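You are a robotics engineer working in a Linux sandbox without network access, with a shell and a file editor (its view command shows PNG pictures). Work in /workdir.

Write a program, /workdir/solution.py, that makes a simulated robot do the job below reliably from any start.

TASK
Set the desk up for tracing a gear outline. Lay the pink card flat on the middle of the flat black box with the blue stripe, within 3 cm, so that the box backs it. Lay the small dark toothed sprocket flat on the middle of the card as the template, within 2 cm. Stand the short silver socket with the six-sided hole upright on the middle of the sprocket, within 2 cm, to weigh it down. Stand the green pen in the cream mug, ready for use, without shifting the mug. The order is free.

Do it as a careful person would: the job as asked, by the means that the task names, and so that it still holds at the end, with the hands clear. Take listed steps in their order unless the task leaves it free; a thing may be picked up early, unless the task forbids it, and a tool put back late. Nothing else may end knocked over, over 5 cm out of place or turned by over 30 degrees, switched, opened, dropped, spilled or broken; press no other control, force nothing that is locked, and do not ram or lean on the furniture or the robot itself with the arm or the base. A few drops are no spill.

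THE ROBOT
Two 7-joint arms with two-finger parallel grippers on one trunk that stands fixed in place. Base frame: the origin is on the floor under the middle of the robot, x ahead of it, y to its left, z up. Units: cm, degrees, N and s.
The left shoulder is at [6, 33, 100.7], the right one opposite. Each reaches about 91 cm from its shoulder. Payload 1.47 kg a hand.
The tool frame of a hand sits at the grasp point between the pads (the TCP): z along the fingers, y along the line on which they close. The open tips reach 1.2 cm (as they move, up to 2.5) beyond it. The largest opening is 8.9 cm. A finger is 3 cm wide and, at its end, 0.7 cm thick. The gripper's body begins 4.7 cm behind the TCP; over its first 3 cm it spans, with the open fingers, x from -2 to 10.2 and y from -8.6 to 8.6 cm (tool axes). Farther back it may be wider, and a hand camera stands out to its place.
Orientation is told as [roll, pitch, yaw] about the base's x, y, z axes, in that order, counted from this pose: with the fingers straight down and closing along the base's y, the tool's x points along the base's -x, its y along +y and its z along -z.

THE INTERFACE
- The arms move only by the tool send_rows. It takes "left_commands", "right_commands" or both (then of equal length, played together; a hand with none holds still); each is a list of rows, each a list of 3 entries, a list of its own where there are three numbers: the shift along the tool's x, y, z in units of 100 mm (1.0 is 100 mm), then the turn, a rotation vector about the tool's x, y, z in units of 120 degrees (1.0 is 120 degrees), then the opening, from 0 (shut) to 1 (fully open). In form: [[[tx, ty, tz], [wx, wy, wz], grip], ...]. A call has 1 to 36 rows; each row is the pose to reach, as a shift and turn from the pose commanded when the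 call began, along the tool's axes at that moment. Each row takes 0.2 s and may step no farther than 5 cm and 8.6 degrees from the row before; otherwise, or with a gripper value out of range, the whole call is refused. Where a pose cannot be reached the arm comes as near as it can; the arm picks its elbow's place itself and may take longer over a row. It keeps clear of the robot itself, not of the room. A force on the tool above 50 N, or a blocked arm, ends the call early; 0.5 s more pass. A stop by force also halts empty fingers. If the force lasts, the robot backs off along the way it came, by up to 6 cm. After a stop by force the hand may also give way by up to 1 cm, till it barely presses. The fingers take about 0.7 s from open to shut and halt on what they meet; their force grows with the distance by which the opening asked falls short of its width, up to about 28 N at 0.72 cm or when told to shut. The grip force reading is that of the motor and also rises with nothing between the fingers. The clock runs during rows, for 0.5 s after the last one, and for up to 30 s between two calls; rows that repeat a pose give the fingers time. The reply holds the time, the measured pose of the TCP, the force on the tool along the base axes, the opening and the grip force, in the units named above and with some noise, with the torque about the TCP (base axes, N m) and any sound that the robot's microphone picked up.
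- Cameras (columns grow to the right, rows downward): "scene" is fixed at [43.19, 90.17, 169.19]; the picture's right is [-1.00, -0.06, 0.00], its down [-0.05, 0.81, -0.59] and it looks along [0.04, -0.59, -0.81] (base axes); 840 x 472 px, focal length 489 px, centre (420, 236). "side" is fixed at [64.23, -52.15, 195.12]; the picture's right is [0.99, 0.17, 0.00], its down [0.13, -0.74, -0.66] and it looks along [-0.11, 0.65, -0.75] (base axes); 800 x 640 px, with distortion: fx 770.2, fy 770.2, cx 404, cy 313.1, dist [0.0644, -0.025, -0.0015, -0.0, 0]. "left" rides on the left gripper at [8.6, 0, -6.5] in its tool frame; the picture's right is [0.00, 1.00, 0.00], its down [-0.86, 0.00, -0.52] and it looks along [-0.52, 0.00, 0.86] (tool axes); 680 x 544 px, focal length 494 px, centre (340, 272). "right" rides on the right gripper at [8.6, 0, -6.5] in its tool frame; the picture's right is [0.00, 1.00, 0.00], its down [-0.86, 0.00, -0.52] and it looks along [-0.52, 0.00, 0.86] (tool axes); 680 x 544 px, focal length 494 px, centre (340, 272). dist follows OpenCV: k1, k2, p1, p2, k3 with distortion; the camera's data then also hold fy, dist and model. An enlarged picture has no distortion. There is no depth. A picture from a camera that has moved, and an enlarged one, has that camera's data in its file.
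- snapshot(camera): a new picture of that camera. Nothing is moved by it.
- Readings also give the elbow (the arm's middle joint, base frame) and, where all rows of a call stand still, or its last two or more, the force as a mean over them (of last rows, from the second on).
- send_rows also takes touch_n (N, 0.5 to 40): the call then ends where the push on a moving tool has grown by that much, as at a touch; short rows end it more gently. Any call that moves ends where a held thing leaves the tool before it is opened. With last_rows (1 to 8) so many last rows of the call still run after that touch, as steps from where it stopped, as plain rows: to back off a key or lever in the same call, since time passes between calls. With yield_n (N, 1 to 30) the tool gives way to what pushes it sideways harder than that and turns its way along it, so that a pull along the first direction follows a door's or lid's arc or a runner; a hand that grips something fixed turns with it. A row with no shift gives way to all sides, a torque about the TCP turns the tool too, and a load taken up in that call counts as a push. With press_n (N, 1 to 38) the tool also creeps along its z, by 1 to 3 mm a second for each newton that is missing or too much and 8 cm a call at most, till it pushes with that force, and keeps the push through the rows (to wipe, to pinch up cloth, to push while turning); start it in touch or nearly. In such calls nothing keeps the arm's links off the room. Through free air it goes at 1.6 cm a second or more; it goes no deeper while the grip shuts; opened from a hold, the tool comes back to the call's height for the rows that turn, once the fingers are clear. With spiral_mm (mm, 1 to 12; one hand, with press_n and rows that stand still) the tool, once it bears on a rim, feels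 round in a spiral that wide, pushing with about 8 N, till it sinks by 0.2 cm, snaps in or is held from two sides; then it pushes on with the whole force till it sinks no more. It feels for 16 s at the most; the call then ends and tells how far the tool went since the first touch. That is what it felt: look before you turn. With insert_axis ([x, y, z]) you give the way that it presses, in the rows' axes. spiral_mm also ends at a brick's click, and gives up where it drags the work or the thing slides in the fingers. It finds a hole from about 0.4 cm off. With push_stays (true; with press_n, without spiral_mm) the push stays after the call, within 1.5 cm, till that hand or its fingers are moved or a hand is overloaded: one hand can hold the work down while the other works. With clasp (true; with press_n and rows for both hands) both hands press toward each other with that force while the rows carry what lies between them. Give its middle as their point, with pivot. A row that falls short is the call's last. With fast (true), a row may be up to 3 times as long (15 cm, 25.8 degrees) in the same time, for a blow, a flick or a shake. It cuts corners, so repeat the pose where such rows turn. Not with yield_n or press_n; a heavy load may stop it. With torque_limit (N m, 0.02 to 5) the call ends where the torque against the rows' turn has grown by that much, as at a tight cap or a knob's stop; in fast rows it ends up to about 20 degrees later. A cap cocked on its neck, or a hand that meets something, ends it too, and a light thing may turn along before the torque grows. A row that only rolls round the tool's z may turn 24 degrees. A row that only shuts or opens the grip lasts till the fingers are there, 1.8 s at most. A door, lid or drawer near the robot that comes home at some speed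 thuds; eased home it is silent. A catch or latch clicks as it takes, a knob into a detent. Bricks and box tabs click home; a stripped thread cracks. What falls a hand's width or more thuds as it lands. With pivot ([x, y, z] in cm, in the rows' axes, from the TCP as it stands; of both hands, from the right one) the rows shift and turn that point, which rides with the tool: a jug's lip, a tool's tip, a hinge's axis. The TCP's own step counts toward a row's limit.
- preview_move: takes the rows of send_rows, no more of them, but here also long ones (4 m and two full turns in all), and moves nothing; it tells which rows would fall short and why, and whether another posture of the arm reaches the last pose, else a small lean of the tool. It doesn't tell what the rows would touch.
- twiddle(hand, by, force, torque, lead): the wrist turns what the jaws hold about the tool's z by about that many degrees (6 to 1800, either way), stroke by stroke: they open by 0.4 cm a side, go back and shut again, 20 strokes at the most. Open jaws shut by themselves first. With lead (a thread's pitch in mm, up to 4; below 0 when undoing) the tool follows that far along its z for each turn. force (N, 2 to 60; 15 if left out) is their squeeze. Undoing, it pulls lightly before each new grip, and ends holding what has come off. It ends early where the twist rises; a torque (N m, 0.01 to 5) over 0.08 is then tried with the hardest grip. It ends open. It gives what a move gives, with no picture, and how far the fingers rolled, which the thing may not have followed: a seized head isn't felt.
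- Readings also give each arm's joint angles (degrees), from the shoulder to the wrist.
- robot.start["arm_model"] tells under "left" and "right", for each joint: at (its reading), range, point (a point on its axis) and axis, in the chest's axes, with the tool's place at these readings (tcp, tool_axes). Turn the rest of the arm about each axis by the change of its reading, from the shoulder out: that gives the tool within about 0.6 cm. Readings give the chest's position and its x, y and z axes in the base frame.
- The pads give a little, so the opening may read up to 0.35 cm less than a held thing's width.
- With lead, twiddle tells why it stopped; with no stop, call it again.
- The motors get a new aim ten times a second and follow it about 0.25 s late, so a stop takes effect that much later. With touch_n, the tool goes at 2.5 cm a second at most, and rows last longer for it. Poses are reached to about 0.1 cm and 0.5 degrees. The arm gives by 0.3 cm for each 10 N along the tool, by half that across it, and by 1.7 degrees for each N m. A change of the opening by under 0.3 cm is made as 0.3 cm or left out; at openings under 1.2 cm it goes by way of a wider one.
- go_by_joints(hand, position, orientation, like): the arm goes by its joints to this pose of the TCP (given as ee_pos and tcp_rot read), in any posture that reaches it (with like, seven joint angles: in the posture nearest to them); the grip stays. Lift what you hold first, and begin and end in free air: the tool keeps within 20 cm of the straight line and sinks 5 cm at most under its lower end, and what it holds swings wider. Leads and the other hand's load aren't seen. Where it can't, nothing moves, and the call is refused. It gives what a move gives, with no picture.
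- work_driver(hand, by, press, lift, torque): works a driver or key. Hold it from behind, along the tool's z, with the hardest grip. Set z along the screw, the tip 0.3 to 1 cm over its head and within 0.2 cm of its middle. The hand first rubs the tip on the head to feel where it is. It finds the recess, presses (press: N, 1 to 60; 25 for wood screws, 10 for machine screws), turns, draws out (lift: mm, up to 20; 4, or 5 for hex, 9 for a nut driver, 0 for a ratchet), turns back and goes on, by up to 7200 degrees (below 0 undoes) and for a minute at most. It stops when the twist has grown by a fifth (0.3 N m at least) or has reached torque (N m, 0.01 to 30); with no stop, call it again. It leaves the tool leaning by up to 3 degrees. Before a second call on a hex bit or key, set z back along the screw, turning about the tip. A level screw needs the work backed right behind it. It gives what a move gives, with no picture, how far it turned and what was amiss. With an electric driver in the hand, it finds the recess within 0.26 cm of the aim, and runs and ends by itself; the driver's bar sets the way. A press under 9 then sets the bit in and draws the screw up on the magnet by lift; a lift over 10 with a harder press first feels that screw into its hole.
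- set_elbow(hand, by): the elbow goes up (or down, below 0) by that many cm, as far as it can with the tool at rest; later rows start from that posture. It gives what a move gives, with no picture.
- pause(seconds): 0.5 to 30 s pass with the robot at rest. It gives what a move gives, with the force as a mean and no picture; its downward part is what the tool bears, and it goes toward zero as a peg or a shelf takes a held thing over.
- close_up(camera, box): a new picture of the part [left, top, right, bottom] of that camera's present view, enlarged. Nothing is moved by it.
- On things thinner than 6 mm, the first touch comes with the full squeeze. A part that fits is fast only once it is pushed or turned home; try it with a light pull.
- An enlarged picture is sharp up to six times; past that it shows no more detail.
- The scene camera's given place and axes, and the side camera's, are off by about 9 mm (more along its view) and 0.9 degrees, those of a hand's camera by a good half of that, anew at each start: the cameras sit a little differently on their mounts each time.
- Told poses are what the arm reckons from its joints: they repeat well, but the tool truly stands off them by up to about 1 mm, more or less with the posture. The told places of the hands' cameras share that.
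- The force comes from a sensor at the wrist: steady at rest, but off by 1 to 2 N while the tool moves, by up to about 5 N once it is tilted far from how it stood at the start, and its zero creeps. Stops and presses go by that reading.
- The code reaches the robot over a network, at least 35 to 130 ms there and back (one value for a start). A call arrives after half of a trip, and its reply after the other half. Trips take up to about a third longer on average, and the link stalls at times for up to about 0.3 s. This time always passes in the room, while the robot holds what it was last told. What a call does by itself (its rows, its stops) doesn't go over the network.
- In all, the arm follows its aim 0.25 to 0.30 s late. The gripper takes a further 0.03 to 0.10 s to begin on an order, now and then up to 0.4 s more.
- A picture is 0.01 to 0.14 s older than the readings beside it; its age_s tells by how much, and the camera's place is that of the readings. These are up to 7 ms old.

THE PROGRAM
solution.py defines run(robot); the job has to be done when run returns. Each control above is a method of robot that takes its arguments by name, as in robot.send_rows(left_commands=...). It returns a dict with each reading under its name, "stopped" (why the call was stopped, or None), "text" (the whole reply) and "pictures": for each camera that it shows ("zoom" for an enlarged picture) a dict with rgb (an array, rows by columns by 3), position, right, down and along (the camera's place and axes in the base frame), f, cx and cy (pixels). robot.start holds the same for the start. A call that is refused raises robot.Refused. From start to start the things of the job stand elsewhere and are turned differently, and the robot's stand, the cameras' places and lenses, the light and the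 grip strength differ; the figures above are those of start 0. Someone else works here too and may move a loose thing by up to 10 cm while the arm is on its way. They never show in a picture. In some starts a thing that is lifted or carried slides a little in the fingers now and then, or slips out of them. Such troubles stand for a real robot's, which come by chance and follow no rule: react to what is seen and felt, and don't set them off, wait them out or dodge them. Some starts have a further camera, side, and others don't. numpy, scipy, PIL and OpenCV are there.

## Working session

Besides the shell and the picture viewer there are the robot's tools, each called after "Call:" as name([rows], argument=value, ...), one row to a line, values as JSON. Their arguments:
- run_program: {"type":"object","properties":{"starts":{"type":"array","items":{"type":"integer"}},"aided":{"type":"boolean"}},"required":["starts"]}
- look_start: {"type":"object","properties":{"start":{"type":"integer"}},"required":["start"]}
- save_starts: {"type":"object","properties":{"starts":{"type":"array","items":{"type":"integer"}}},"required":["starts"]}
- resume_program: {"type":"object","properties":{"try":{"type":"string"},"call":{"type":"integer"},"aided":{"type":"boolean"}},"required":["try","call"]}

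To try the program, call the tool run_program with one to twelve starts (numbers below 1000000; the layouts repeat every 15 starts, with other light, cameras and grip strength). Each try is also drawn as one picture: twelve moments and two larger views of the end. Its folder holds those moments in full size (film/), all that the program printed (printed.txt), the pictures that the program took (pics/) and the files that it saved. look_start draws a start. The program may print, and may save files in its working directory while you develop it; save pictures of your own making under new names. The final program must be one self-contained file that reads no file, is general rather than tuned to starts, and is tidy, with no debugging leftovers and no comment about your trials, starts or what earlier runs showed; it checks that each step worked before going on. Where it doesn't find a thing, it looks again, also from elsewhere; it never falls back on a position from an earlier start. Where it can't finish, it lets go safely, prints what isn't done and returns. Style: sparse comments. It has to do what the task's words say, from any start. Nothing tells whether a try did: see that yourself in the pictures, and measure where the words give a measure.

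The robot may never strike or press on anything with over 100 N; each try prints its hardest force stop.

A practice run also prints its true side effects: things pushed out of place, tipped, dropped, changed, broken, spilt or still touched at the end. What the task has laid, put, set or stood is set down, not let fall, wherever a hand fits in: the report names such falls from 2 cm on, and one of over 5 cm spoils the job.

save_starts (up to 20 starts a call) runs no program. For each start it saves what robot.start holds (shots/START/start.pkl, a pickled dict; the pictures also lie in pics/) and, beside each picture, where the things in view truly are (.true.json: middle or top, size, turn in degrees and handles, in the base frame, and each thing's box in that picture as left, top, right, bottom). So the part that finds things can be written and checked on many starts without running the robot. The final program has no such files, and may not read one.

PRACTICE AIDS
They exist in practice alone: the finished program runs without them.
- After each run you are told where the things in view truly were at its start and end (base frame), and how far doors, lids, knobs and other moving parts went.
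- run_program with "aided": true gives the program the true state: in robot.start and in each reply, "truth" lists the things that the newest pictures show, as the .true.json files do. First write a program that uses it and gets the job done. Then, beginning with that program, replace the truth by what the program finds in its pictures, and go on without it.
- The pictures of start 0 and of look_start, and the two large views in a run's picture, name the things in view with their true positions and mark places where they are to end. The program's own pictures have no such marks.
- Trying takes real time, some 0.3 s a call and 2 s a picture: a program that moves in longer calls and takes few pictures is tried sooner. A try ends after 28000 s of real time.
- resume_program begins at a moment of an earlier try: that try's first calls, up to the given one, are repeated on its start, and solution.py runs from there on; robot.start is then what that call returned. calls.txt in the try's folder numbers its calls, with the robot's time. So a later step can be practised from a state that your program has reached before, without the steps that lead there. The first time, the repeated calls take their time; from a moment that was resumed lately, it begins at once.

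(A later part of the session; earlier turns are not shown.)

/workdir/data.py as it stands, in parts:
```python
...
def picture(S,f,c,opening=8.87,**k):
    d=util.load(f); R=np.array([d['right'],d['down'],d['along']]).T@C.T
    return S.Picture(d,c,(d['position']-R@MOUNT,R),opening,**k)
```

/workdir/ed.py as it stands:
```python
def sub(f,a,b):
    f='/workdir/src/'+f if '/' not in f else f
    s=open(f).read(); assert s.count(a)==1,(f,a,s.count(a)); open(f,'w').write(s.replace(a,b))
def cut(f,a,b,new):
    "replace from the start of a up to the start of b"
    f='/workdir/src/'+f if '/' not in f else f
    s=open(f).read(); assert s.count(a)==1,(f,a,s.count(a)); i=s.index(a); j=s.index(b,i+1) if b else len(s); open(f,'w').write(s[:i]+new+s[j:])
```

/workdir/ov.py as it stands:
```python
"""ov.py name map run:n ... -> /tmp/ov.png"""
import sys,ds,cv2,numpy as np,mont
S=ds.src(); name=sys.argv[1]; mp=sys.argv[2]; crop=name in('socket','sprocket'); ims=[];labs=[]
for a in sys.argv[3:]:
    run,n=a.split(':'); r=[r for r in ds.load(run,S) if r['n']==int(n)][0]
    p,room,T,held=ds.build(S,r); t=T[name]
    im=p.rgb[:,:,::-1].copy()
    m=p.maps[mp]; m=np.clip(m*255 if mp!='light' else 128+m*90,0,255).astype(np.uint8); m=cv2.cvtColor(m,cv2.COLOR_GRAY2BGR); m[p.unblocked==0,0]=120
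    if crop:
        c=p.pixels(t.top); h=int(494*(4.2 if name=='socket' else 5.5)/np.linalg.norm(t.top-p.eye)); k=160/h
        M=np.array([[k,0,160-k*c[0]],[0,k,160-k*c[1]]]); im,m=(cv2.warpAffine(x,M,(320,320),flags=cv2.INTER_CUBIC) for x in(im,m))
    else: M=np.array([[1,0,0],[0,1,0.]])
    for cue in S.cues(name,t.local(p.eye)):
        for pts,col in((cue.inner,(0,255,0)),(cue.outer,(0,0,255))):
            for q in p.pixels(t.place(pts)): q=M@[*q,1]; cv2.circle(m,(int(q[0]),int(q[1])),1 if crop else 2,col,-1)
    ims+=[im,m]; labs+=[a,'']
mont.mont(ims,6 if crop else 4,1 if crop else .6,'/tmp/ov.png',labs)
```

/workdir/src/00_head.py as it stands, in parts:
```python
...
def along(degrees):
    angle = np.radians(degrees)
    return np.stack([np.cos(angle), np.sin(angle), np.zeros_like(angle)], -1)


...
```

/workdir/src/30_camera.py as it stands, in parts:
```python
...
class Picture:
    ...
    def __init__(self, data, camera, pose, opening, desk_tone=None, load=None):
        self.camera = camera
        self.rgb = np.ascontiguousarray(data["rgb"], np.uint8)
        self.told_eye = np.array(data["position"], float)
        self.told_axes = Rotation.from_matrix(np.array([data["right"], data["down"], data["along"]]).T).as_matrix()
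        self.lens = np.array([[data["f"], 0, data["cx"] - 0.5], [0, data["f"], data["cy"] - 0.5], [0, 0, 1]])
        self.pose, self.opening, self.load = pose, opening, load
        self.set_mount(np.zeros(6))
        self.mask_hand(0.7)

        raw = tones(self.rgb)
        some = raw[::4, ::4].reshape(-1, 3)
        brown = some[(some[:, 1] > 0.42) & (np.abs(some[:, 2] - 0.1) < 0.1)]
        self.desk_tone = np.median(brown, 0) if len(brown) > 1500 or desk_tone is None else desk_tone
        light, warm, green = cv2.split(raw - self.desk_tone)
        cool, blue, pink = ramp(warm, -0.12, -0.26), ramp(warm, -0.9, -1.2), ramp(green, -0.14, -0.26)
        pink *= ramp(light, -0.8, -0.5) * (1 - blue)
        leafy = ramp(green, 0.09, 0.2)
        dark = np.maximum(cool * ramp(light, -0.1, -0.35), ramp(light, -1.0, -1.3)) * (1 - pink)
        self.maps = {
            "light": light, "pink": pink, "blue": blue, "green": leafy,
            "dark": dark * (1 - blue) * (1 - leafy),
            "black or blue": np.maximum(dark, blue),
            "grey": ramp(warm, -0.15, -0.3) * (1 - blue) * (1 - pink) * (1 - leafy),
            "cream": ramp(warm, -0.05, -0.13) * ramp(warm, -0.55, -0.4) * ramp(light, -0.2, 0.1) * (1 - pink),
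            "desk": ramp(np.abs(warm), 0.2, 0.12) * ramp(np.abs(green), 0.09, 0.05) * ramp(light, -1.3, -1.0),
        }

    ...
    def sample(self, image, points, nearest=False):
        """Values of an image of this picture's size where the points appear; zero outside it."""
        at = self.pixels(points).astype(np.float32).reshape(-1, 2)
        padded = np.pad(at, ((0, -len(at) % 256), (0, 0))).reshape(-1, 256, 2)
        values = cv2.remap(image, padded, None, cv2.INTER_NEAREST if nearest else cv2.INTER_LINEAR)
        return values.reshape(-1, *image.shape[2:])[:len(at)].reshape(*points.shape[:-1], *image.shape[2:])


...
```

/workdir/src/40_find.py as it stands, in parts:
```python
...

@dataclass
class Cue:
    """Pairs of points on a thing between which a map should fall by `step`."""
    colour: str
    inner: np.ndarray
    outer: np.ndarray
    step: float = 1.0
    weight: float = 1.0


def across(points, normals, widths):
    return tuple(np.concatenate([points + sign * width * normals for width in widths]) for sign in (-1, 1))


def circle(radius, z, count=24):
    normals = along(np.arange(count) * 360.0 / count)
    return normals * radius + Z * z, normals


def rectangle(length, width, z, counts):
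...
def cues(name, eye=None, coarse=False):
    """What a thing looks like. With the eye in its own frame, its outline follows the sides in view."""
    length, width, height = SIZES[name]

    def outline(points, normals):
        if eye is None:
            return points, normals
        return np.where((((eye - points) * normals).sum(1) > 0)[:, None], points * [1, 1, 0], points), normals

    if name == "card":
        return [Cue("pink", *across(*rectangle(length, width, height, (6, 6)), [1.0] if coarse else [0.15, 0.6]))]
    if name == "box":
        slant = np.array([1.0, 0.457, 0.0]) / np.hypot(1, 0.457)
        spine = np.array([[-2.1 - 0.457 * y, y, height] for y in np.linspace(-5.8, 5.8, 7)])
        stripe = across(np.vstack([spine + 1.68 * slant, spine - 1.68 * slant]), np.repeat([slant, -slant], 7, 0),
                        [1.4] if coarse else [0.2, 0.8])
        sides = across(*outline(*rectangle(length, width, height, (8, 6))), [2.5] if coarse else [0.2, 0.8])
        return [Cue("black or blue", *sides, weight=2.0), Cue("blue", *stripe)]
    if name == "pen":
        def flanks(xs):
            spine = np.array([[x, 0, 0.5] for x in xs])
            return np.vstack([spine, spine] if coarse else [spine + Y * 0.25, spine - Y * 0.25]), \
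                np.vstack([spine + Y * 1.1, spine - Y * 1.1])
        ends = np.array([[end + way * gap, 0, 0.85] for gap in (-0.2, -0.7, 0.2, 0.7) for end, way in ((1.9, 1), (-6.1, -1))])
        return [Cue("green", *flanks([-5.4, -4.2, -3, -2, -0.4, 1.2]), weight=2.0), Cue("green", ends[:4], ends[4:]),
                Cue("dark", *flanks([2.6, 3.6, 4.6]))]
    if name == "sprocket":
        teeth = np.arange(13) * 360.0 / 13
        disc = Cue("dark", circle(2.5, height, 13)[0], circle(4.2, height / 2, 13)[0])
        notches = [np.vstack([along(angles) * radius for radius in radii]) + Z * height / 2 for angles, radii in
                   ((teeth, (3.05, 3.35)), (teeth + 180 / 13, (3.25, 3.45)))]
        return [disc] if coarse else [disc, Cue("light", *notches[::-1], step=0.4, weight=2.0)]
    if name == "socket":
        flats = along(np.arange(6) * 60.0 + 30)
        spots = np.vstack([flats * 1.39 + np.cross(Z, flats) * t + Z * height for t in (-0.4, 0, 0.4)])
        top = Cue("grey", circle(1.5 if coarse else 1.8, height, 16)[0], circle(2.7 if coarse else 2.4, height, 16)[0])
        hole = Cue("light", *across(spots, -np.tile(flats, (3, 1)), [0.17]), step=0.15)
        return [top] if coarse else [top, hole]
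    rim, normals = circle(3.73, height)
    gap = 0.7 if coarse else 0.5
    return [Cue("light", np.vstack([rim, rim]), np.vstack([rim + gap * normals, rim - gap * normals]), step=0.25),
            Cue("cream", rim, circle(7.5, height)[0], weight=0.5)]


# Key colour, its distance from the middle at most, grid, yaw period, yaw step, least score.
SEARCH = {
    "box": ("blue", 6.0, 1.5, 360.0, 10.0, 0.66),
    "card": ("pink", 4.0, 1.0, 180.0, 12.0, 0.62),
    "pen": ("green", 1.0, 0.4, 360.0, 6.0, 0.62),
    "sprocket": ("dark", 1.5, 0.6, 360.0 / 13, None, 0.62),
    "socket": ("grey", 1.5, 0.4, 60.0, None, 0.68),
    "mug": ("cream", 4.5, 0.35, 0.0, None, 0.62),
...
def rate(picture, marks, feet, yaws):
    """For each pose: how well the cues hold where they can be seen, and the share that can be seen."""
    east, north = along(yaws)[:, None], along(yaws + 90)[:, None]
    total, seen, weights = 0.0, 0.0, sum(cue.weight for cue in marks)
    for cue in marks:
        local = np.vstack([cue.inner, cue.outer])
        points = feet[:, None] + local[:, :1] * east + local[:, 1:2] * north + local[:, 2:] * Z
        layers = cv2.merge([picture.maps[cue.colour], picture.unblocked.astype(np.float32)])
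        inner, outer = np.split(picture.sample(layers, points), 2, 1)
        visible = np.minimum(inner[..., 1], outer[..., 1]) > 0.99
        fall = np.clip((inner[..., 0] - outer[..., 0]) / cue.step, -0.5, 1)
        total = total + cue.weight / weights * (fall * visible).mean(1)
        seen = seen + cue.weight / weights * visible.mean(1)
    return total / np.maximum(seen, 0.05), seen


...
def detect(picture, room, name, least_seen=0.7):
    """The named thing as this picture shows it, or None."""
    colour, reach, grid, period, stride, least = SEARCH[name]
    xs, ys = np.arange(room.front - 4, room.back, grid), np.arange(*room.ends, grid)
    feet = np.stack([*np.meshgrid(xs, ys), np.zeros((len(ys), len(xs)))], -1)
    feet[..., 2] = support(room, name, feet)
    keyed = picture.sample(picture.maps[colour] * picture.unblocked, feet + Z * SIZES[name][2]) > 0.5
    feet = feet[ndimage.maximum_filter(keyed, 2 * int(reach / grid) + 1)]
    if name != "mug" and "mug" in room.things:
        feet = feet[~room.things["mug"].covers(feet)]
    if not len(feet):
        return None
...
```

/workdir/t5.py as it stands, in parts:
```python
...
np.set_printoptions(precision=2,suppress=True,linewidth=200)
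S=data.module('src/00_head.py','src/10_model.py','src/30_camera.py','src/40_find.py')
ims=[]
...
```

View /tmp/ov.png

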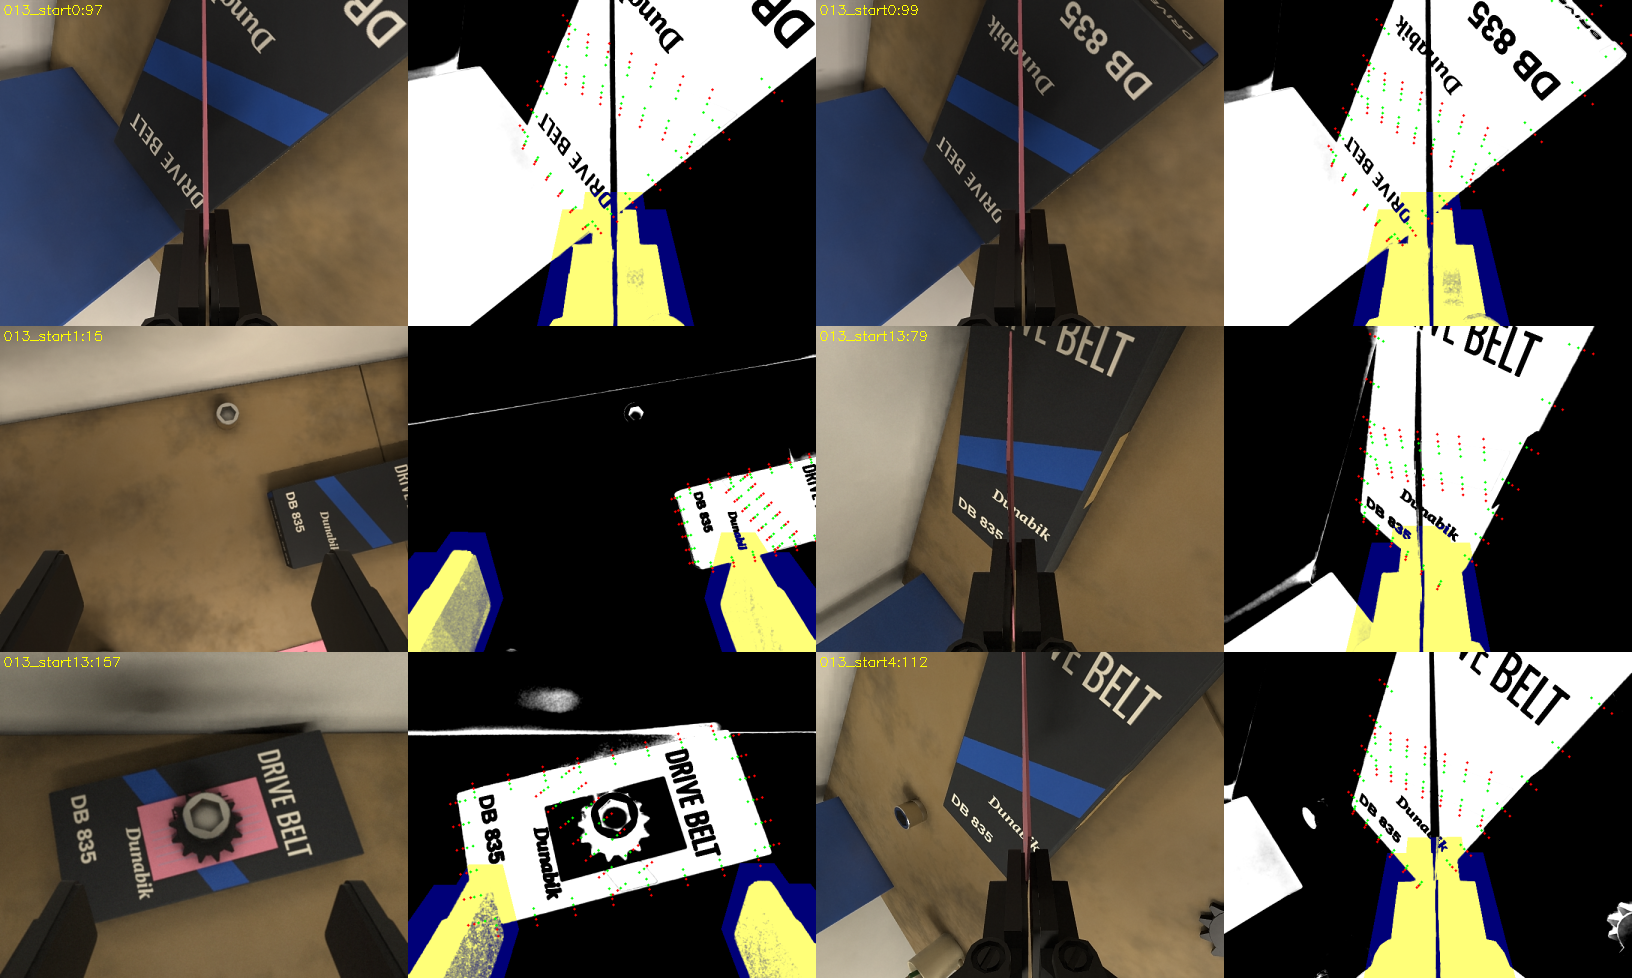

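```bash
cd /workdir && python3 ev.py sprocket 9 q; python3 ev.py socket 9 q
```

```text
009_start0 10 l     [] dist 52 slant 31 z81.9 seen 0.62 NONE 
010_start0 12 l     [] dist 52 slant 31 z81.9 seen 0.62 NONE 
010_start0 27 l     [] dist 40 slant 73 z81.9 seen 0.00 score 0.52 err 38.26 FALSE [30.72 -8.85 81.92]
011_start0 12 l     [] dist 52 slant 31 z81.9 seen 0.62 NONE 
011_start0 27 l     [] dist 40 slant 73 z81.9 seen 0.00 score 0.56 err 37.85 FALSE [31.18 -8.89 81.93]
011_start0 69 l     [] dist 62 slant 90 z81.9 seen 1.00 NONE 
011_start0 71 l     [] dist 57 slant 90 z81.9 seen 1.00 NONE 
011_start0 73 l     [] dist 57 slant 90 z81.9 seen 1.00 NONE 
011_start0 75 l     ['card'] dist 58 slant 81 z81.9 seen 1.00 NONE 
013_start0 12 l     [] dist 52 slant 31 z81.9 seen 0.62 NONE 
013_start0 27 l     [] dist 40 slant 73 z81.9 seen 0.00 score 0.54 err 37.82 FALSE [31.14 -8.72 81.91]
013_start0 67 l     [] dist 35 slant 59 z81.9 seen 0.00 score 0.53 err 37.73 FALSE [31.93 18.31 81.91]
013_start0 69 l     [] dist 35 slant 59 z81.9 seen 0.00 score 0.52 err 37.80 FALSE [31.87 18.36 81.91]
013_start1 28 l     [] dist 57 slant 52 z82.0 seen 0.00 score 0.55 err 39.79 FALSE [21.99  9.59 81.96]
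013_start1 35 l     [] dist 21 slant 52 z82.0 seen 0.49 score 0.65 err 0.24 
013_start1 45 l     ['pen'] dist 62 slant 58 z82.0 seen 0.00 score 0.48 err 43.81 FALSE [22.14 13.95 81.96]
013_start1 78 l     [] dist 22 slant 17 z82.0 seen 0.00 score 0.52 err 14.24 FALSE [ 50.98 -25.21  85.96]
013_start13 53 l     [] dist 56 slant 71 z82.0 seen 0.00 score 0.50 err 59.90 FALSE [27.32 14.85 81.95]
013_start13 55 l     [] dist 56 slant 71 z82.0 seen 0.00 score 0.52 err 59.97 FALSE [27.23 14.82 81.95]
013_start13 93 r ASK [] dist 15 slant 24 z82.0 seen 1.00 score 0.67 err 0.50 
013_start13 157 l ASK [] dist 30 slant 10 z86.2 seen 1.00 score 0.70 err 0.44 
013_start4 6 r     [] dist 58 slant 16 z82.0 seen 1.00 score 0.73 err 0.44 
013_start4 39 l     [] dist 41 slant 33 z82.0 seen 0.54 score 0.70 err 0.37 
013_start4 83 l     [] dist 46 slant 68 z82.0 seen 0.00 score 0.50 err 45.86 FALSE [24.79 26.75 81.96]
013_start4 85 l     [] dist 46 slant 68 z82.0 seen 0.00 score 0.53 err 45.79 FALSE [24.82 26.68 81.96]
013_start4 87 l     [] dist 50 slant 69 z82.0 seen 0.00 score 0.54 err 53.22 FALSE [25.69 34.89 81.96]
013_start4 93 l     [] dist 50 slant 70 z82.0 seen 0.00 score 0.47 err 38.79 FALSE [26.31 19.72 81.96]
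013_start4 123 r ASK [] dist 20 slant 26 z82.0 seen 1.00 score 0.68 err 0.16 
013_start4 125 r ASK [] dist 15 slant 35 z82.0 seen 1.00 NONE 
013_start4 127 r ASK [] dist 15 slant 35 z82.0 seen 1.00 NONE 
013_start4 134 r ASK [] dist 15 slant 37 z82.0 seen 1.00 score 0.71 err 0.63 
n 73 found 49 median err 0.25 score 0.99
011_start0 36 l     ['pen'] dist 56 slant 58 z81.9 seen 0.00 score 0.52 err 37.08 FALSE [63.24 60.28 81.93]
011_start0 69 l     [] dist 66 slant 93 z81.9 seen 1.00 NONE 
011_start0 71 l     [] dist 63 slant 93 z81.9 seen 1.00 NONE 
011_start9 26 l     [] dist 67 slant 76 z82.0 seen 0.00 score 0.50 err 42.40 FALSE [51.88  1.57 81.96]
013_start0 37 l     ['pen'] dist 56 slant 58 z81.9 seen 0.00 score 0.61 err 50.96 FALSE [44.54 62.18 81.91]
013_start0 44 l     [] dist 56 slant 58 z81.9 seen 0.00 score 0.54 err 37.09 FALSE [63.23 60.29 81.91]
013_start1 28 l     [] dist 52 slant 52 z82.0 seen 0.00 score 0.60 err 28.76 FALSE [49.43 -1.1  81.96]
013_start1 45 l     ['pen'] dist 54 slant 56 z82.0 seen 0.00 score 0.54 err 47.29 FALSE [38.47 29.86 81.96]
013_start1 72 l     ['card'] dist 51 slant 69 z82.0 seen 1.00 NONE 
013_start1 78 l     [] dist 51 slant 69 z82.0 seen 1.00 NONE 
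013_start1 80 l     [] dist 51 slant 69 z82.0 seen 1.00 NONE 
013_start1 112 l ASK [] dist 19 slant 47 z82.0 seen 1.00 NONE 
013_start1 114 l ASK [] dist 19 slant 47 z82.0 seen 1.00 score 0.68 err 0.34 
013_start1 116 l ASK [] dist 19 slant 47 z82.0 seen 1.00 score 0.69 err 0.32 
013_start13 14 l     [] dist 62 slant 32 z82.0 seen 0.97 NONE 
013_start13 85 r     [] dist 56 slant 71 z82.0 seen 0.47 score 0.60 err 0.58 
013_start13 87 r     [] dist 56 slant 71 z82.0 seen 0.47 score 0.59 err 0.51 
013_start13 151 l ASK [] dist 22 slant 3 z86.8 seen 1.00 NONE 
013_start13 153 l ASK [] dist 22 slant 3 z86.8 seen 1.00 NONE 
013_start13 157 l ASK [] dist 26 slant 12 z86.8 seen 1.00 NONE 
013_start4 55 l     ['pen'] dist 52 slant 56 z82.0 seen 0.00 score 0.55 err 39.46 FALSE [35.06 46.88 81.96]
013_start4 83 l     [] dist 44 slant 71 z82.0 seen 0.00 score 0.54 err 41.10 FALSE [25.62 24.7  81.96]
013_start4 85 l     [] dist 44 slant 71 z82.0 seen 0.00 score 0.54 err 40.94 FALSE [25.79 24.98 81.96]
013_start4 87 l     [] dist 44 slant 71 z82.0 seen 0.00 score 0.50 err 41.40 FALSE [25.46 26.97 81.96]
n 58 found 38 median err 0.14 score 1.00
```

```bash
cd /workdir && python3 ov.py sprocket light 013_start13:93 013_start13:157 013_start13:151 013_start4:6 013_start4:123 013_start4:125 013_start4:134 013_start1:35 013_start13:116 && cp /tmp/ov.png /tmp/ov1.png; python3 ov.py socket grey 013_start1:112 013_start13:151 013_start13:157 013_start13:14 013_start13:85 013_start13:136 013_start13:138 013_start1:15 013_start4:112
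```

```text
(no output)
```

View /tmp/ov1.png

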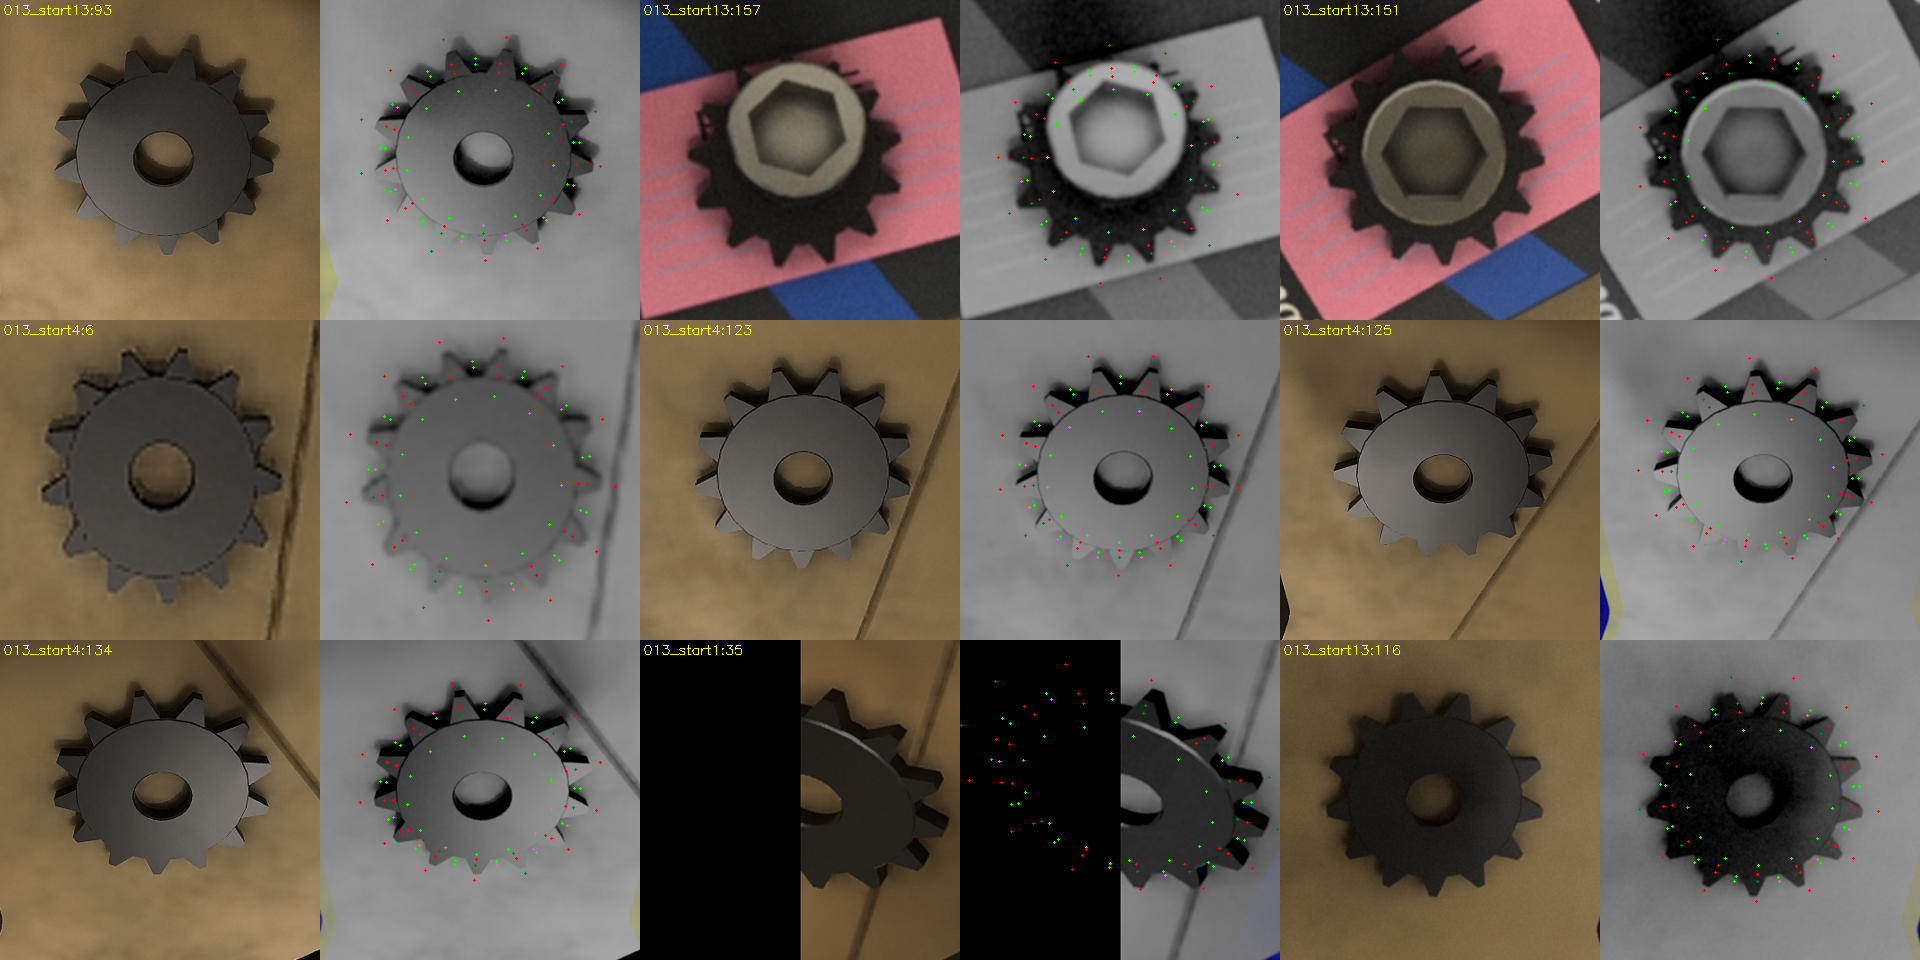

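View /tmp/ov.png

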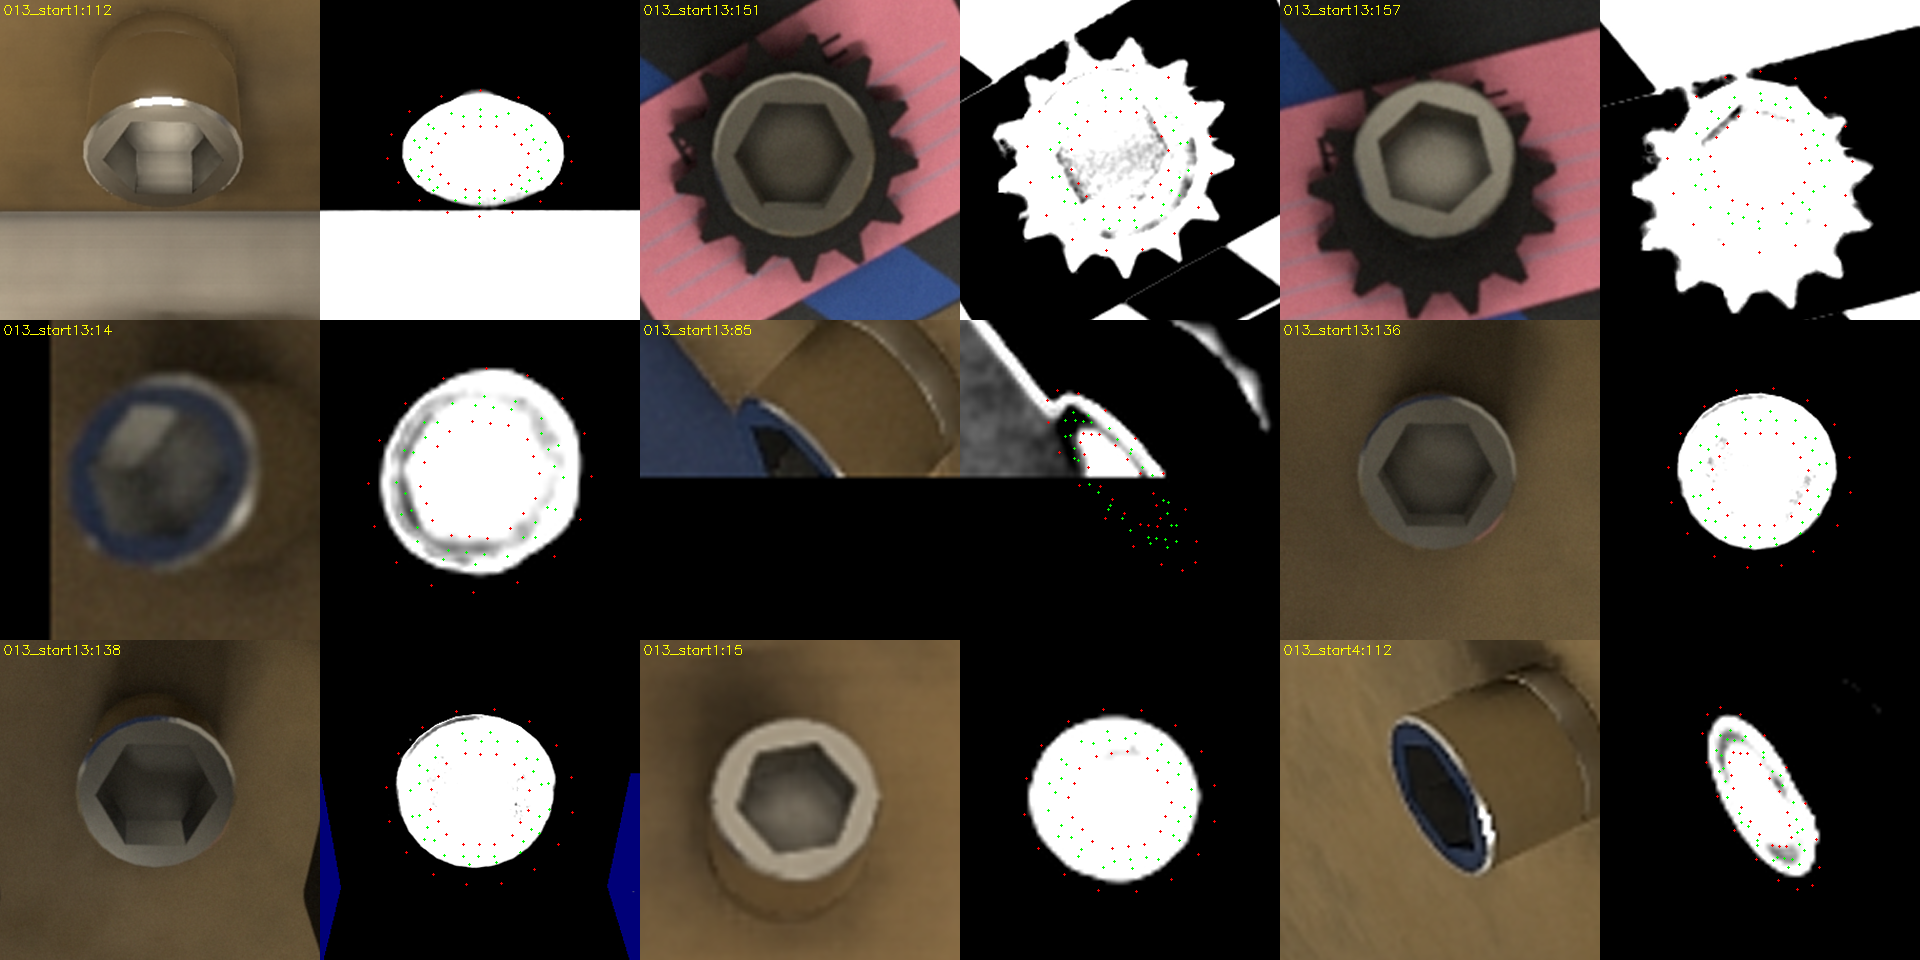

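```bash
cd /workdir && cp -r src src_bak1 && cat > /tmp/e.py <<'EOF'
from ed import *
cut('40_find.py','@dataclass\nclass Cue','def across','''@dataclass
class Cue:
    """Pairs of points on a thing, between which at least one of the named maps should fall by its step."""
    steps: dict
    inner: np.ndarray
    outer: np.ndarray
    weight: float = 1.0


''')
cut('40_find.py','    if name == "card":\n        return [Cue','# Key colour','''    if name == "card":
        return [Cue({"pink": 1}, *across(*rectangle(length, width, height, (6, 6)), [1.0] if coarse else [0.15, 0.6]))]
    if name == "box":
        slant = np.array([1.0, 0.457, 0.0]) / np.hypot(1, 0.457)
        spine = np.array([[-2.1 - 0.457 * y, y, height] for y in (-6.0, -5.3, -4.6, 0.0, 4.6, 5.3, 6.0)])
        stripe = across(np.vstack([spine + 1.68 * slant, spine - 1.68 * slant]), np.repeat([slant, -slant], 7, 0),
                        [1.0] if coarse else [0.2, 0.6])
        sides = across(*outline(*rectangle(length, width, height, (8, 8))), [2.5] if coarse else [0.2, 0.8])
        return [Cue({"dark": 1, "black or blue": 1}, *sides, weight=2.0), Cue({"blue": 1}, *stripe)]
    if name == "pen":
        def flanks(xs):
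            spine = np.array([[x, 0, 0.5] for x in xs])
            return (np.vstack([spine, spine] if coarse else [spine + Y * 0.25, spine - Y * 0.25]),
                    np.vstack([spine + Y * 1.1, spine - Y * 1.1]))
        ends = np.array([[end + way * gap, 0, 0.85]
                         for gap in (-0.2, -0.7, 0.2, 0.7) for end, way in ((1.9, 1), (-6.1, -1))])
        return [Cue({"green": 1}, *flanks([-5.4, -4.2, -3, -2, -0.4, 1.2]), weight=2.0),
                Cue({"green": 1}, ends[:4], ends[4:]), Cue({"dark": 1}, *flanks([2.6, 3.6, 4.6]))]
    if name == "sprocket":
        steel, teeth = {"grey": 1, "shade": 0.4}, np.arange(13) * 360.0 / 13
        disc = Cue(steel, circle(2.5, height, 13)[0], circle(4.2, height / 2, 13)[0])
        notches = [np.vstack([along(angles) * radius for radius in radii]) + Z * height / 2 for angles, radii in
                   ((teeth, (3.1, 3.4)), (teeth + 180 / 13, (3.2, 3.45)))]
        return [disc] if coarse else [disc, Cue(steel, *notches, weight=2.0)]
    if name == "socket":
        # Its top mirrors whatever is above it.
        flats = along(np.arange(6) * 60.0 + 30)
        spots = np.vstack([flats * 1.39 + np.cross(Z, flats) * t + Z * height for t in (-0.4, 0, 0.4)])
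        top = Cue({"grey": 1, "cool": 1, "light": 0.5},
                  *(circle(radius, height, 16)[0] for radius in ((1.7, 2.7) if coarse else (1.85, 2.35))))
        hole = Cue({"light": 0.15, "shade": 0.3, "blue": 0.5}, *across(spots, -np.tile(flats, (3, 1)), [0.17]))
        return [top] if coarse else [top, hole]
    rim, normals = circle(3.73, height)
    gap = 0.7 if coarse else 0.5
    return [Cue({"light": 0.25}, np.vstack([rim, rim]), np.vstack([rim + gap * normals, rim - gap * normals])),
            Cue({"cream": 1}, rim, circle(7.5, height)[0], weight=0.5)]


''')
sub('40_find.py','''        layers = cv2.merge([picture.maps[cue.colour], picture.unblocked.astype(np.float32)])
        inner, outer = np.split(picture.sample(layers, points), 2, 1)
        visible = np.minimum(inner[..., 1], outer[..., 1]) > 0.99
        fall = np.clip((inner[..., 0] - outer[..., 0]) / cue.step, -0.5, 1)
''','''        layers = [picture.unblocked.astype(np.float32)] + [picture.maps[key] / step for key, step in cue.steps.items()]
        inner, outer = np.split(picture.sample(cv2.merge(layers), points), 2, 1)
        visible = np.minimum(inner[..., 0], outer[..., 0]) > 0.99
        fall = np.clip((inner - outer)[..., 1:].max(-1), -0.5, 1)
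''')
sub('40_find.py','np.arange(room.front - 4, room.back, grid)','np.arange(room.front - 0.5, room.back, grid)')
sub('40_find.py','"sprocket": ("dark", 1.5','"sprocket": ("grey", 1.5')
sub('40_find.py','"socket": ("grey", 1.5','"socket": ("cool", 1.5')
sub('30_camera.py','''            "light": light, "pink": pink, "blue": blue, "green": leafy,''','''            "light": light, "shade": -light, "cool": cool, "pink": pink, "blue": blue, "green": leafy,''')
EOF
python3 /tmp/e.py 2>&1 || PYTHONPATH=. python3 /tmp/e.py; sed -i 's/d=S.detect(p,room,name,0.4 if r\[.asked.\] else 0.7)/d=S.detect(p,room,name,0.5 if r["asked"] else 0.7)/' ev.py; for n in box sprocket socket; do python3 ev.py $n 9 q; done
```

```text
009_start0 12 l     [] dist 59 slant 29 z81.9 seen 0.76 score 0.71 err 0.16 
009_start0 33 r     [] dist 40 slant 35 z81.9 seen 0.61 score 0.65 err 0.13 
010_start0 14 l     [] dist 59 slant 28 z81.9 seen 0.76 score 0.72 err 0.13 
011_start0 14 l     [] dist 59 slant 28 z81.9 seen 0.74 score 0.71 err 0.19 
011_start0 69 l     [] dist 49 slant 94 z81.9 seen 0.71 NONE 
011_start0 71 l     [] dist 47 slant 95 z81.9 seen 0.60 NONE 
011_start0 78 l     ['card'] dist 24 slant 42 z81.9 seen 0.58 NONE 
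013_start0 14 l     [] dist 59 slant 28 z81.9 seen 0.74 score 0.70 err 0.16 
013_start0 87 l ASK ['card'] dist 24 slant 44 z81.9 seen 0.65 score 0.75 err 0.12 
013_start0 89 l ASK ['card'] dist 24 slant 44 z81.9 seen 0.65 score 0.75 err 0.12 
013_start0 97 l ASK ['card'] dist 24 slant 44 z81.9 seen 0.65 score 0.75 err 0.09 
013_start1 15 l     [] dist 59 slant 29 z82.0 seen 0.67 score 0.61 err 4.24 FALSE [ 56.13 -12.47  81.96]
013_start1 72 l ASK ['card'] dist 25 slant 45 z82.0 seen 0.60 score 0.69 err 0.16 
013_start1 78 l     [] dist 25 slant 45 z82.0 seen 0.75 score 0.65 err 0.07 
013_start1 80 l     [] dist 25 slant 45 z82.0 seen 0.75 score 0.66 err 0.11 
013_start1 101 r     [] dist 23 slant 19 z82.0 seen 0.75 score 0.71 err 0.20 
013_start1 103 r     [] dist 26 slant 2 z82.0 seen 0.73 score 0.69 err 0.13 
013_start13 16 l     [] dist 66 slant 38 z82.0 seen 0.50 NONE 
013_start13 79 r ASK ['card'] dist 25 slant 45 z82.0 seen 0.65 score 0.71 err 0.17 
013_start13 85 r     [] dist 25 slant 45 z82.0 seen 0.77 score 0.75 err 0.17 
013_start13 87 r     [] dist 25 slant 45 z82.0 seen 0.77 score 0.74 err 0.19 
013_start13 125 l     ['sprocket'] dist 25 slant 6 z82.0 seen 0.61 score 0.66 err 0.30 
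013_start4 4 r     [] dist 48 slant 29 z82.0 seen 0.51 NONE 
013_start4 118 r     [] dist 26 slant 44 z82.0 seen 0.75 score 0.74 err 0.14 
013_start4 120 r     [] dist 25 slant 44 z82.0 seen 0.75 score 0.74 err 0.14 
013_start4 143 r     ['sprocket'] dist 25 slant 21 z82.0 seen 0.52 score 0.59 err 4.13 FALSE [61.46 -4.03 81.96]
n 54 found 47 median err 0.14 score 0.80
009_start0 7 r     [] dist 74 slant 42 z81.9 seen 0.00 score 0.65 err 47.01 FALSE [ 53.99 -41.33  81.94]
009_start0 10 l     [] dist 52 slant 31 z81.9 seen 0.62 NONE 
009_start0 23 r     [] dist 85 slant 65 z81.9 seen 0.00 score 0.53 err 96.92 FALSE [ 68.99 -93.    81.94]
009_start0 27 r     [] dist 53 slant 46 z81.9 seen 0.00 score 0.64 err 45.51 FALSE [ 54.52 -39.92  81.94]
010_start0 12 l     [] dist 52 slant 31 z81.9 seen 0.62 NONE 
010_start9 10 r     [] dist 70 slant 48 z81.9 seen 0.00 score 0.66 err 43.01 FALSE [ 49.37 -45.8   81.94]
011_start0 7 r     [] dist 72 slant 40 z81.9 seen 0.00 score 0.63 err 46.87 FALSE [ 53.89 -41.15  81.93]
011_start0 12 l     [] dist 52 slant 31 z81.9 seen 0.62 NONE 
011_start0 69 l     [] dist 62 slant 90 z81.9 seen 1.00 NONE 
011_start0 71 l     [] dist 57 slant 90 z81.9 seen 1.00 NONE 
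011_start0 73 l     [] dist 57 slant 90 z81.9 seen 1.00 NONE 
011_start0 75 l     ['card'] dist 58 slant 81 z81.9 seen 1.00 score 0.70 err 1.84 
011_start9 10 r     [] dist 71 slant 48 z82.0 seen 0.00 score 0.66 err 43.02 FALSE [ 49.31 -45.76  81.96]
011_start9 17 l     [] dist 86 slant 50 z82.0 seen 0.00 score 0.62 err 87.92 FALSE [64.9  67.62 81.96]
013_start0 7 r     [] dist 73 slant 41 z81.9 seen 0.00 score 0.63 err 46.70 FALSE [ 53.92 -40.99  81.91]
013_start0 12 l     [] dist 52 slant 31 z81.9 seen 0.62 NONE 
013_start1 35 l     [] dist 21 slant 52 z82.0 seen 0.49 score 0.70 err 0.17 
013_start1 52 l     [] dist 62 slant 58 z82.0 seen 0.00 score 0.65 err 60.29 FALSE [33.09 32.86 81.96]
013_start13 9 r     [] dist 72 slant 49 z82.0 seen 0.00 score 0.63 err 48.29 FALSE [ 49.12 -51.85  81.95]
013_start4 8 r     [] dist 63 slant 28 z82.0 seen 0.10 score 0.63 err 33.91 FALSE [ 49.01 -48.96  81.96]
013_start4 10 r     [] dist 60 slant 37 z82.0 seen 0.36 score 0.65 err 33.84 FALSE [ 49.02 -48.89  81.96]
013_start4 39 l     [] dist 41 slant 33 z82.0 seen 0.54 score 0.70 err 0.22 
013_start4 143 r     ['sprocket'] dist 2 slant 125 z0.0 seen 0.00 score 0.52 err -1.00 FALSE [65.77  2.32 85.96]
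n 72 found 52 median err 0.19 score 1.00
009_start0 3 r     [] dist 70 slant 53 z81.9 seen 0.00 score 0.68 err 65.99 FALSE [ 53.01 -29.53  81.94]
009_start0 7 r     [] dist 95 slant 57 z81.9 seen 0.00 score 0.70 err 78.09 FALSE [ 53.05 -42.89  81.94]
009_start0 23 r     [] dist 110 slant 73 z81.9 seen 0.00 score 0.61 err 121.30 FALSE [ 67.4  -91.16  81.94]
009_start0 25 r     [] dist 102 slant 71 z81.9 seen 0.00 score 0.70 err 76.36 FALSE [ 53.11 -41.04  81.94]
009_start0 27 r     [] dist 76 slant 64 z81.9 seen 0.00 score 0.78 err 77.76 FALSE [ 53.1  -42.56  81.94]
009_start0 29 r     [] dist 59 slant 55 z81.9 seen 0.00 score 0.58 err 64.09 FALSE [ 34.59 -12.55  81.94]
009_start0 31 r     [] dist 49 slant 47 z81.9 seen 0.00 score 0.58 err 53.47 FALSE [34.4   7.48 81.94]
009_start9 4 r     [] dist 69 slant 53 z82.0 seen 0.00 score 0.65 err 75.71 FALSE [ 48.19 -34.04  81.96]
009_start9 8 r     [] dist 99 slant 58 z82.0 seen 0.00 score 0.75 err 80.97 FALSE [ 86.93 -43.95  81.96]
010_start0 7 r     [] dist 92 slant 56 z81.9 seen 0.00 score 0.71 err 77.44 FALSE [ 53.2  -42.25  81.92]
010_start0 9 r     [] dist 101 slant 64 z81.9 seen 0.00 score 0.71 err 78.23 FALSE [ 53.01 -43.03  81.92]
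010_start0 27 l     [] dist 67 slant 82 z81.9 seen 0.00 score 0.56 err 56.19 FALSE [38.44 -4.73 81.92]
010_start9 4 r     [] dist 69 slant 53 z81.9 seen 0.00 score 0.61 err 75.94 FALSE [ 47.63 -34.07  81.94]
010_start9 8 r     [] dist 96 slant 57 z81.9 seen 0.00 score 0.72 err 87.80 FALSE [ 48.3  -46.95  81.94]
010_start9 10 r     [] dist 104 slant 65 z81.9 seen 0.00 score 0.78 err 88.42 FALSE [ 48.   -47.5   81.94]
010_start9 26 l     [] dist 67 slant 76 z81.9 seen 0.00 score 0.59 err 63.08 FALSE [28.95 -5.49 81.94]
011_start0 7 r     [] dist 92 slant 55 z81.9 seen 0.00 score 0.72 err 77.46 FALSE [ 53.16 -42.25  81.93]
011_start0 9 r     [] dist 101 slant 64 z81.9 seen 0.00 score 0.72 err 78.28 FALSE [ 52.88 -43.03  81.93]
011_start0 27 l     [] dist 67 slant 82 z81.9 seen 0.00 score 0.65 err 60.63 FALSE [33.88 -6.02 81.93]
011_start0 36 l     ['pen'] dist 56 slant 58 z81.9 seen 0.00 score 0.57 err 51.82 FALSE [43.56 62.36 81.93]
011_start0 49 l     [] dist 33 slant 63 z81.9 seen 0.00 score 0.56 err 48.90 FALSE [37.08 45.09 81.93]
011_start0 55 l     [] dist 41 slant 68 z81.9 seen 0.00 score 0.55 err 47.96 FALSE [35.79 22.55 81.93]
011_start0 65 l     [] dist 41 slant 68 z81.9 seen 0.00 score 0.53 err 47.93 FALSE [35.81 22.63 81.93]
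011_start0 69 l     [] dist 66 slant 93 z81.9 seen 1.00 NONE 
011_start0 71 l     [] dist 63 slant 93 z81.9 seen 1.00 NONE 
011_start9 8 r     [] dist 96 slant 57 z82.0 seen 0.00 score 0.71 err 88.12 FALSE [ 48.2  -47.26  81.96]
011_start9 10 r     [] dist 105 slant 65 z82.0 seen 0.00 score 0.79 err 88.36 FALSE [ 47.96 -47.43  81.96]
011_start9 28 l     [] dist 65 slant 81 z82.0 seen 0.00 score 0.54 err 54.18 FALSE [42.11 -5.81 81.96]
013_start0 3 r     [] dist 70 slant 53 z81.9 seen 0.00 score 0.68 err 66.12 FALSE [ 53.01 -29.68  81.91]
013_start0 7 r     [] dist 92 slant 56 z81.9 seen 0.00 score 0.69 err 77.61 FALSE [ 53.16 -42.41  81.91]
013_start0 9 r     [] dist 101 slant 64 z81.9 seen 0.00 score 0.71 err 78.30 FALSE [ 52.94 -43.08  81.91]
013_start0 27 l     [] dist 66 slant 82 z81.9 seen 0.00 score 0.65 err 60.34 FALSE [34.08 -5.81 81.91]
013_start0 37 l     ['pen'] dist 56 slant 58 z81.9 seen 0.00 score 0.62 err 52.53 FALSE [41.81 61.33 81.91]
013_start0 44 l     [] dist 56 slant 58 z81.9 seen 0.00 score 0.70 err 53.53 FALSE [34.23 50.5  81.91]
013_start0 53 l     [] dist 41 slant 69 z81.9 seen 0.00 score 0.53 err 48.20 FALSE [35.5  22.91 81.91]
013_start0 55 l     [] dist 41 slant 69 z81.9 seen 0.00 score 0.53 err 47.52 FALSE [36.16 23.16 81.91]
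013_start0 71 l     [] dist 40 slant 68 z81.9 seen 0.00 score 0.65 err 50.90 FALSE [34.65 14.13 81.91]
013_start0 77 l     [] dist 40 slant 68 z81.9 seen 0.00 score 0.65 err 50.22 FALSE [35.13 14.89 81.91]
013_start1 8 r     [] dist 72 slant 44 z82.0 seen 0.00 score 0.77 err 59.34 FALSE [ 68.94 -55.07  81.96]
013_start1 10 r     [] dist 79 slant 57 z82.0 seen 0.00 score 0.69 err 83.20 FALSE [ 43.2  -72.07  81.96]
013_start1 28 l     [] dist 52 slant 52 z82.0 seen 0.00 score 0.66 err 28.76 FALSE [49.59 -1.96 81.96]
013_start1 72 l     ['card'] dist 51 slant 69 z82.0 seen 1.00 score 0.61 err 24.29 FALSE [56.51 -8.1  85.96]
013_start1 78 l     [] dist 51 slant 69 z82.0 seen 1.00 NONE 
013_start1 80 l     [] dist 51 slant 69 z82.0 seen 1.00 NONE 
013_start13 7 r     [] dist 102 slant 59 z82.0 seen 0.00 score 0.72 err 96.03 FALSE [ 86.74 -48.05  81.95]
013_start13 9 r     [] dist 110 slant 66 z82.0 seen 0.00 score 0.69 err 99.41 FALSE [ 48.16 -52.97  81.95]
013_start13 53 l     [] dist 34 slant 63 z82.0 seen 0.00 score 0.53 err 34.00 FALSE [30.97 36.37 81.95]
013_start13 87 r     [] dist 56 slant 71 z82.0 seen 0.47 score 0.62 err 0.49 
013_start13 125 l     ['sprocket'] dist 48 slant 59 z82.0 seen 0.00 score 0.70 err 46.25 FALSE [77.1   0.91 85.95]
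013_start4 8 r     [] dist 84 slant 51 z82.0 seen 0.00 score 0.76 err 78.09 FALSE [ 48.44 -52.63  81.96]
013_start4 10 r     [] dist 91 slant 61 z82.0 seen 0.00 score 0.73 err 78.02 FALSE [ 48.15 -52.48  81.96]
013_start4 28 l     [] dist 40 slant 78 z82.0 seen 0.00 score 0.54 err 29.67 FALSE [42.21  6.54 81.96]
013_start4 45 l     [] dist 40 slant 78 z82.0 seen 0.00 score 0.53 err 29.76 FALSE [41.97  6.73 81.96]
013_start4 55 l     ['pen'] dist 52 slant 56 z82.0 seen 0.00 score 0.59 err 39.31 FALSE [35.17 46.79 81.96]
013_start4 73 l     [] dist 28 slant 59 z82.0 seen 0.00 score 0.62 err 36.07 FALSE [30.68 21.31 81.96]
013_start4 129 r     [] dist 57 slant 55 z82.0 seen 0.00 score 0.62 err 65.52 FALSE [ 48.17 -39.54  81.96]
n 97 found 42 median err 0.14 score 1.00
```

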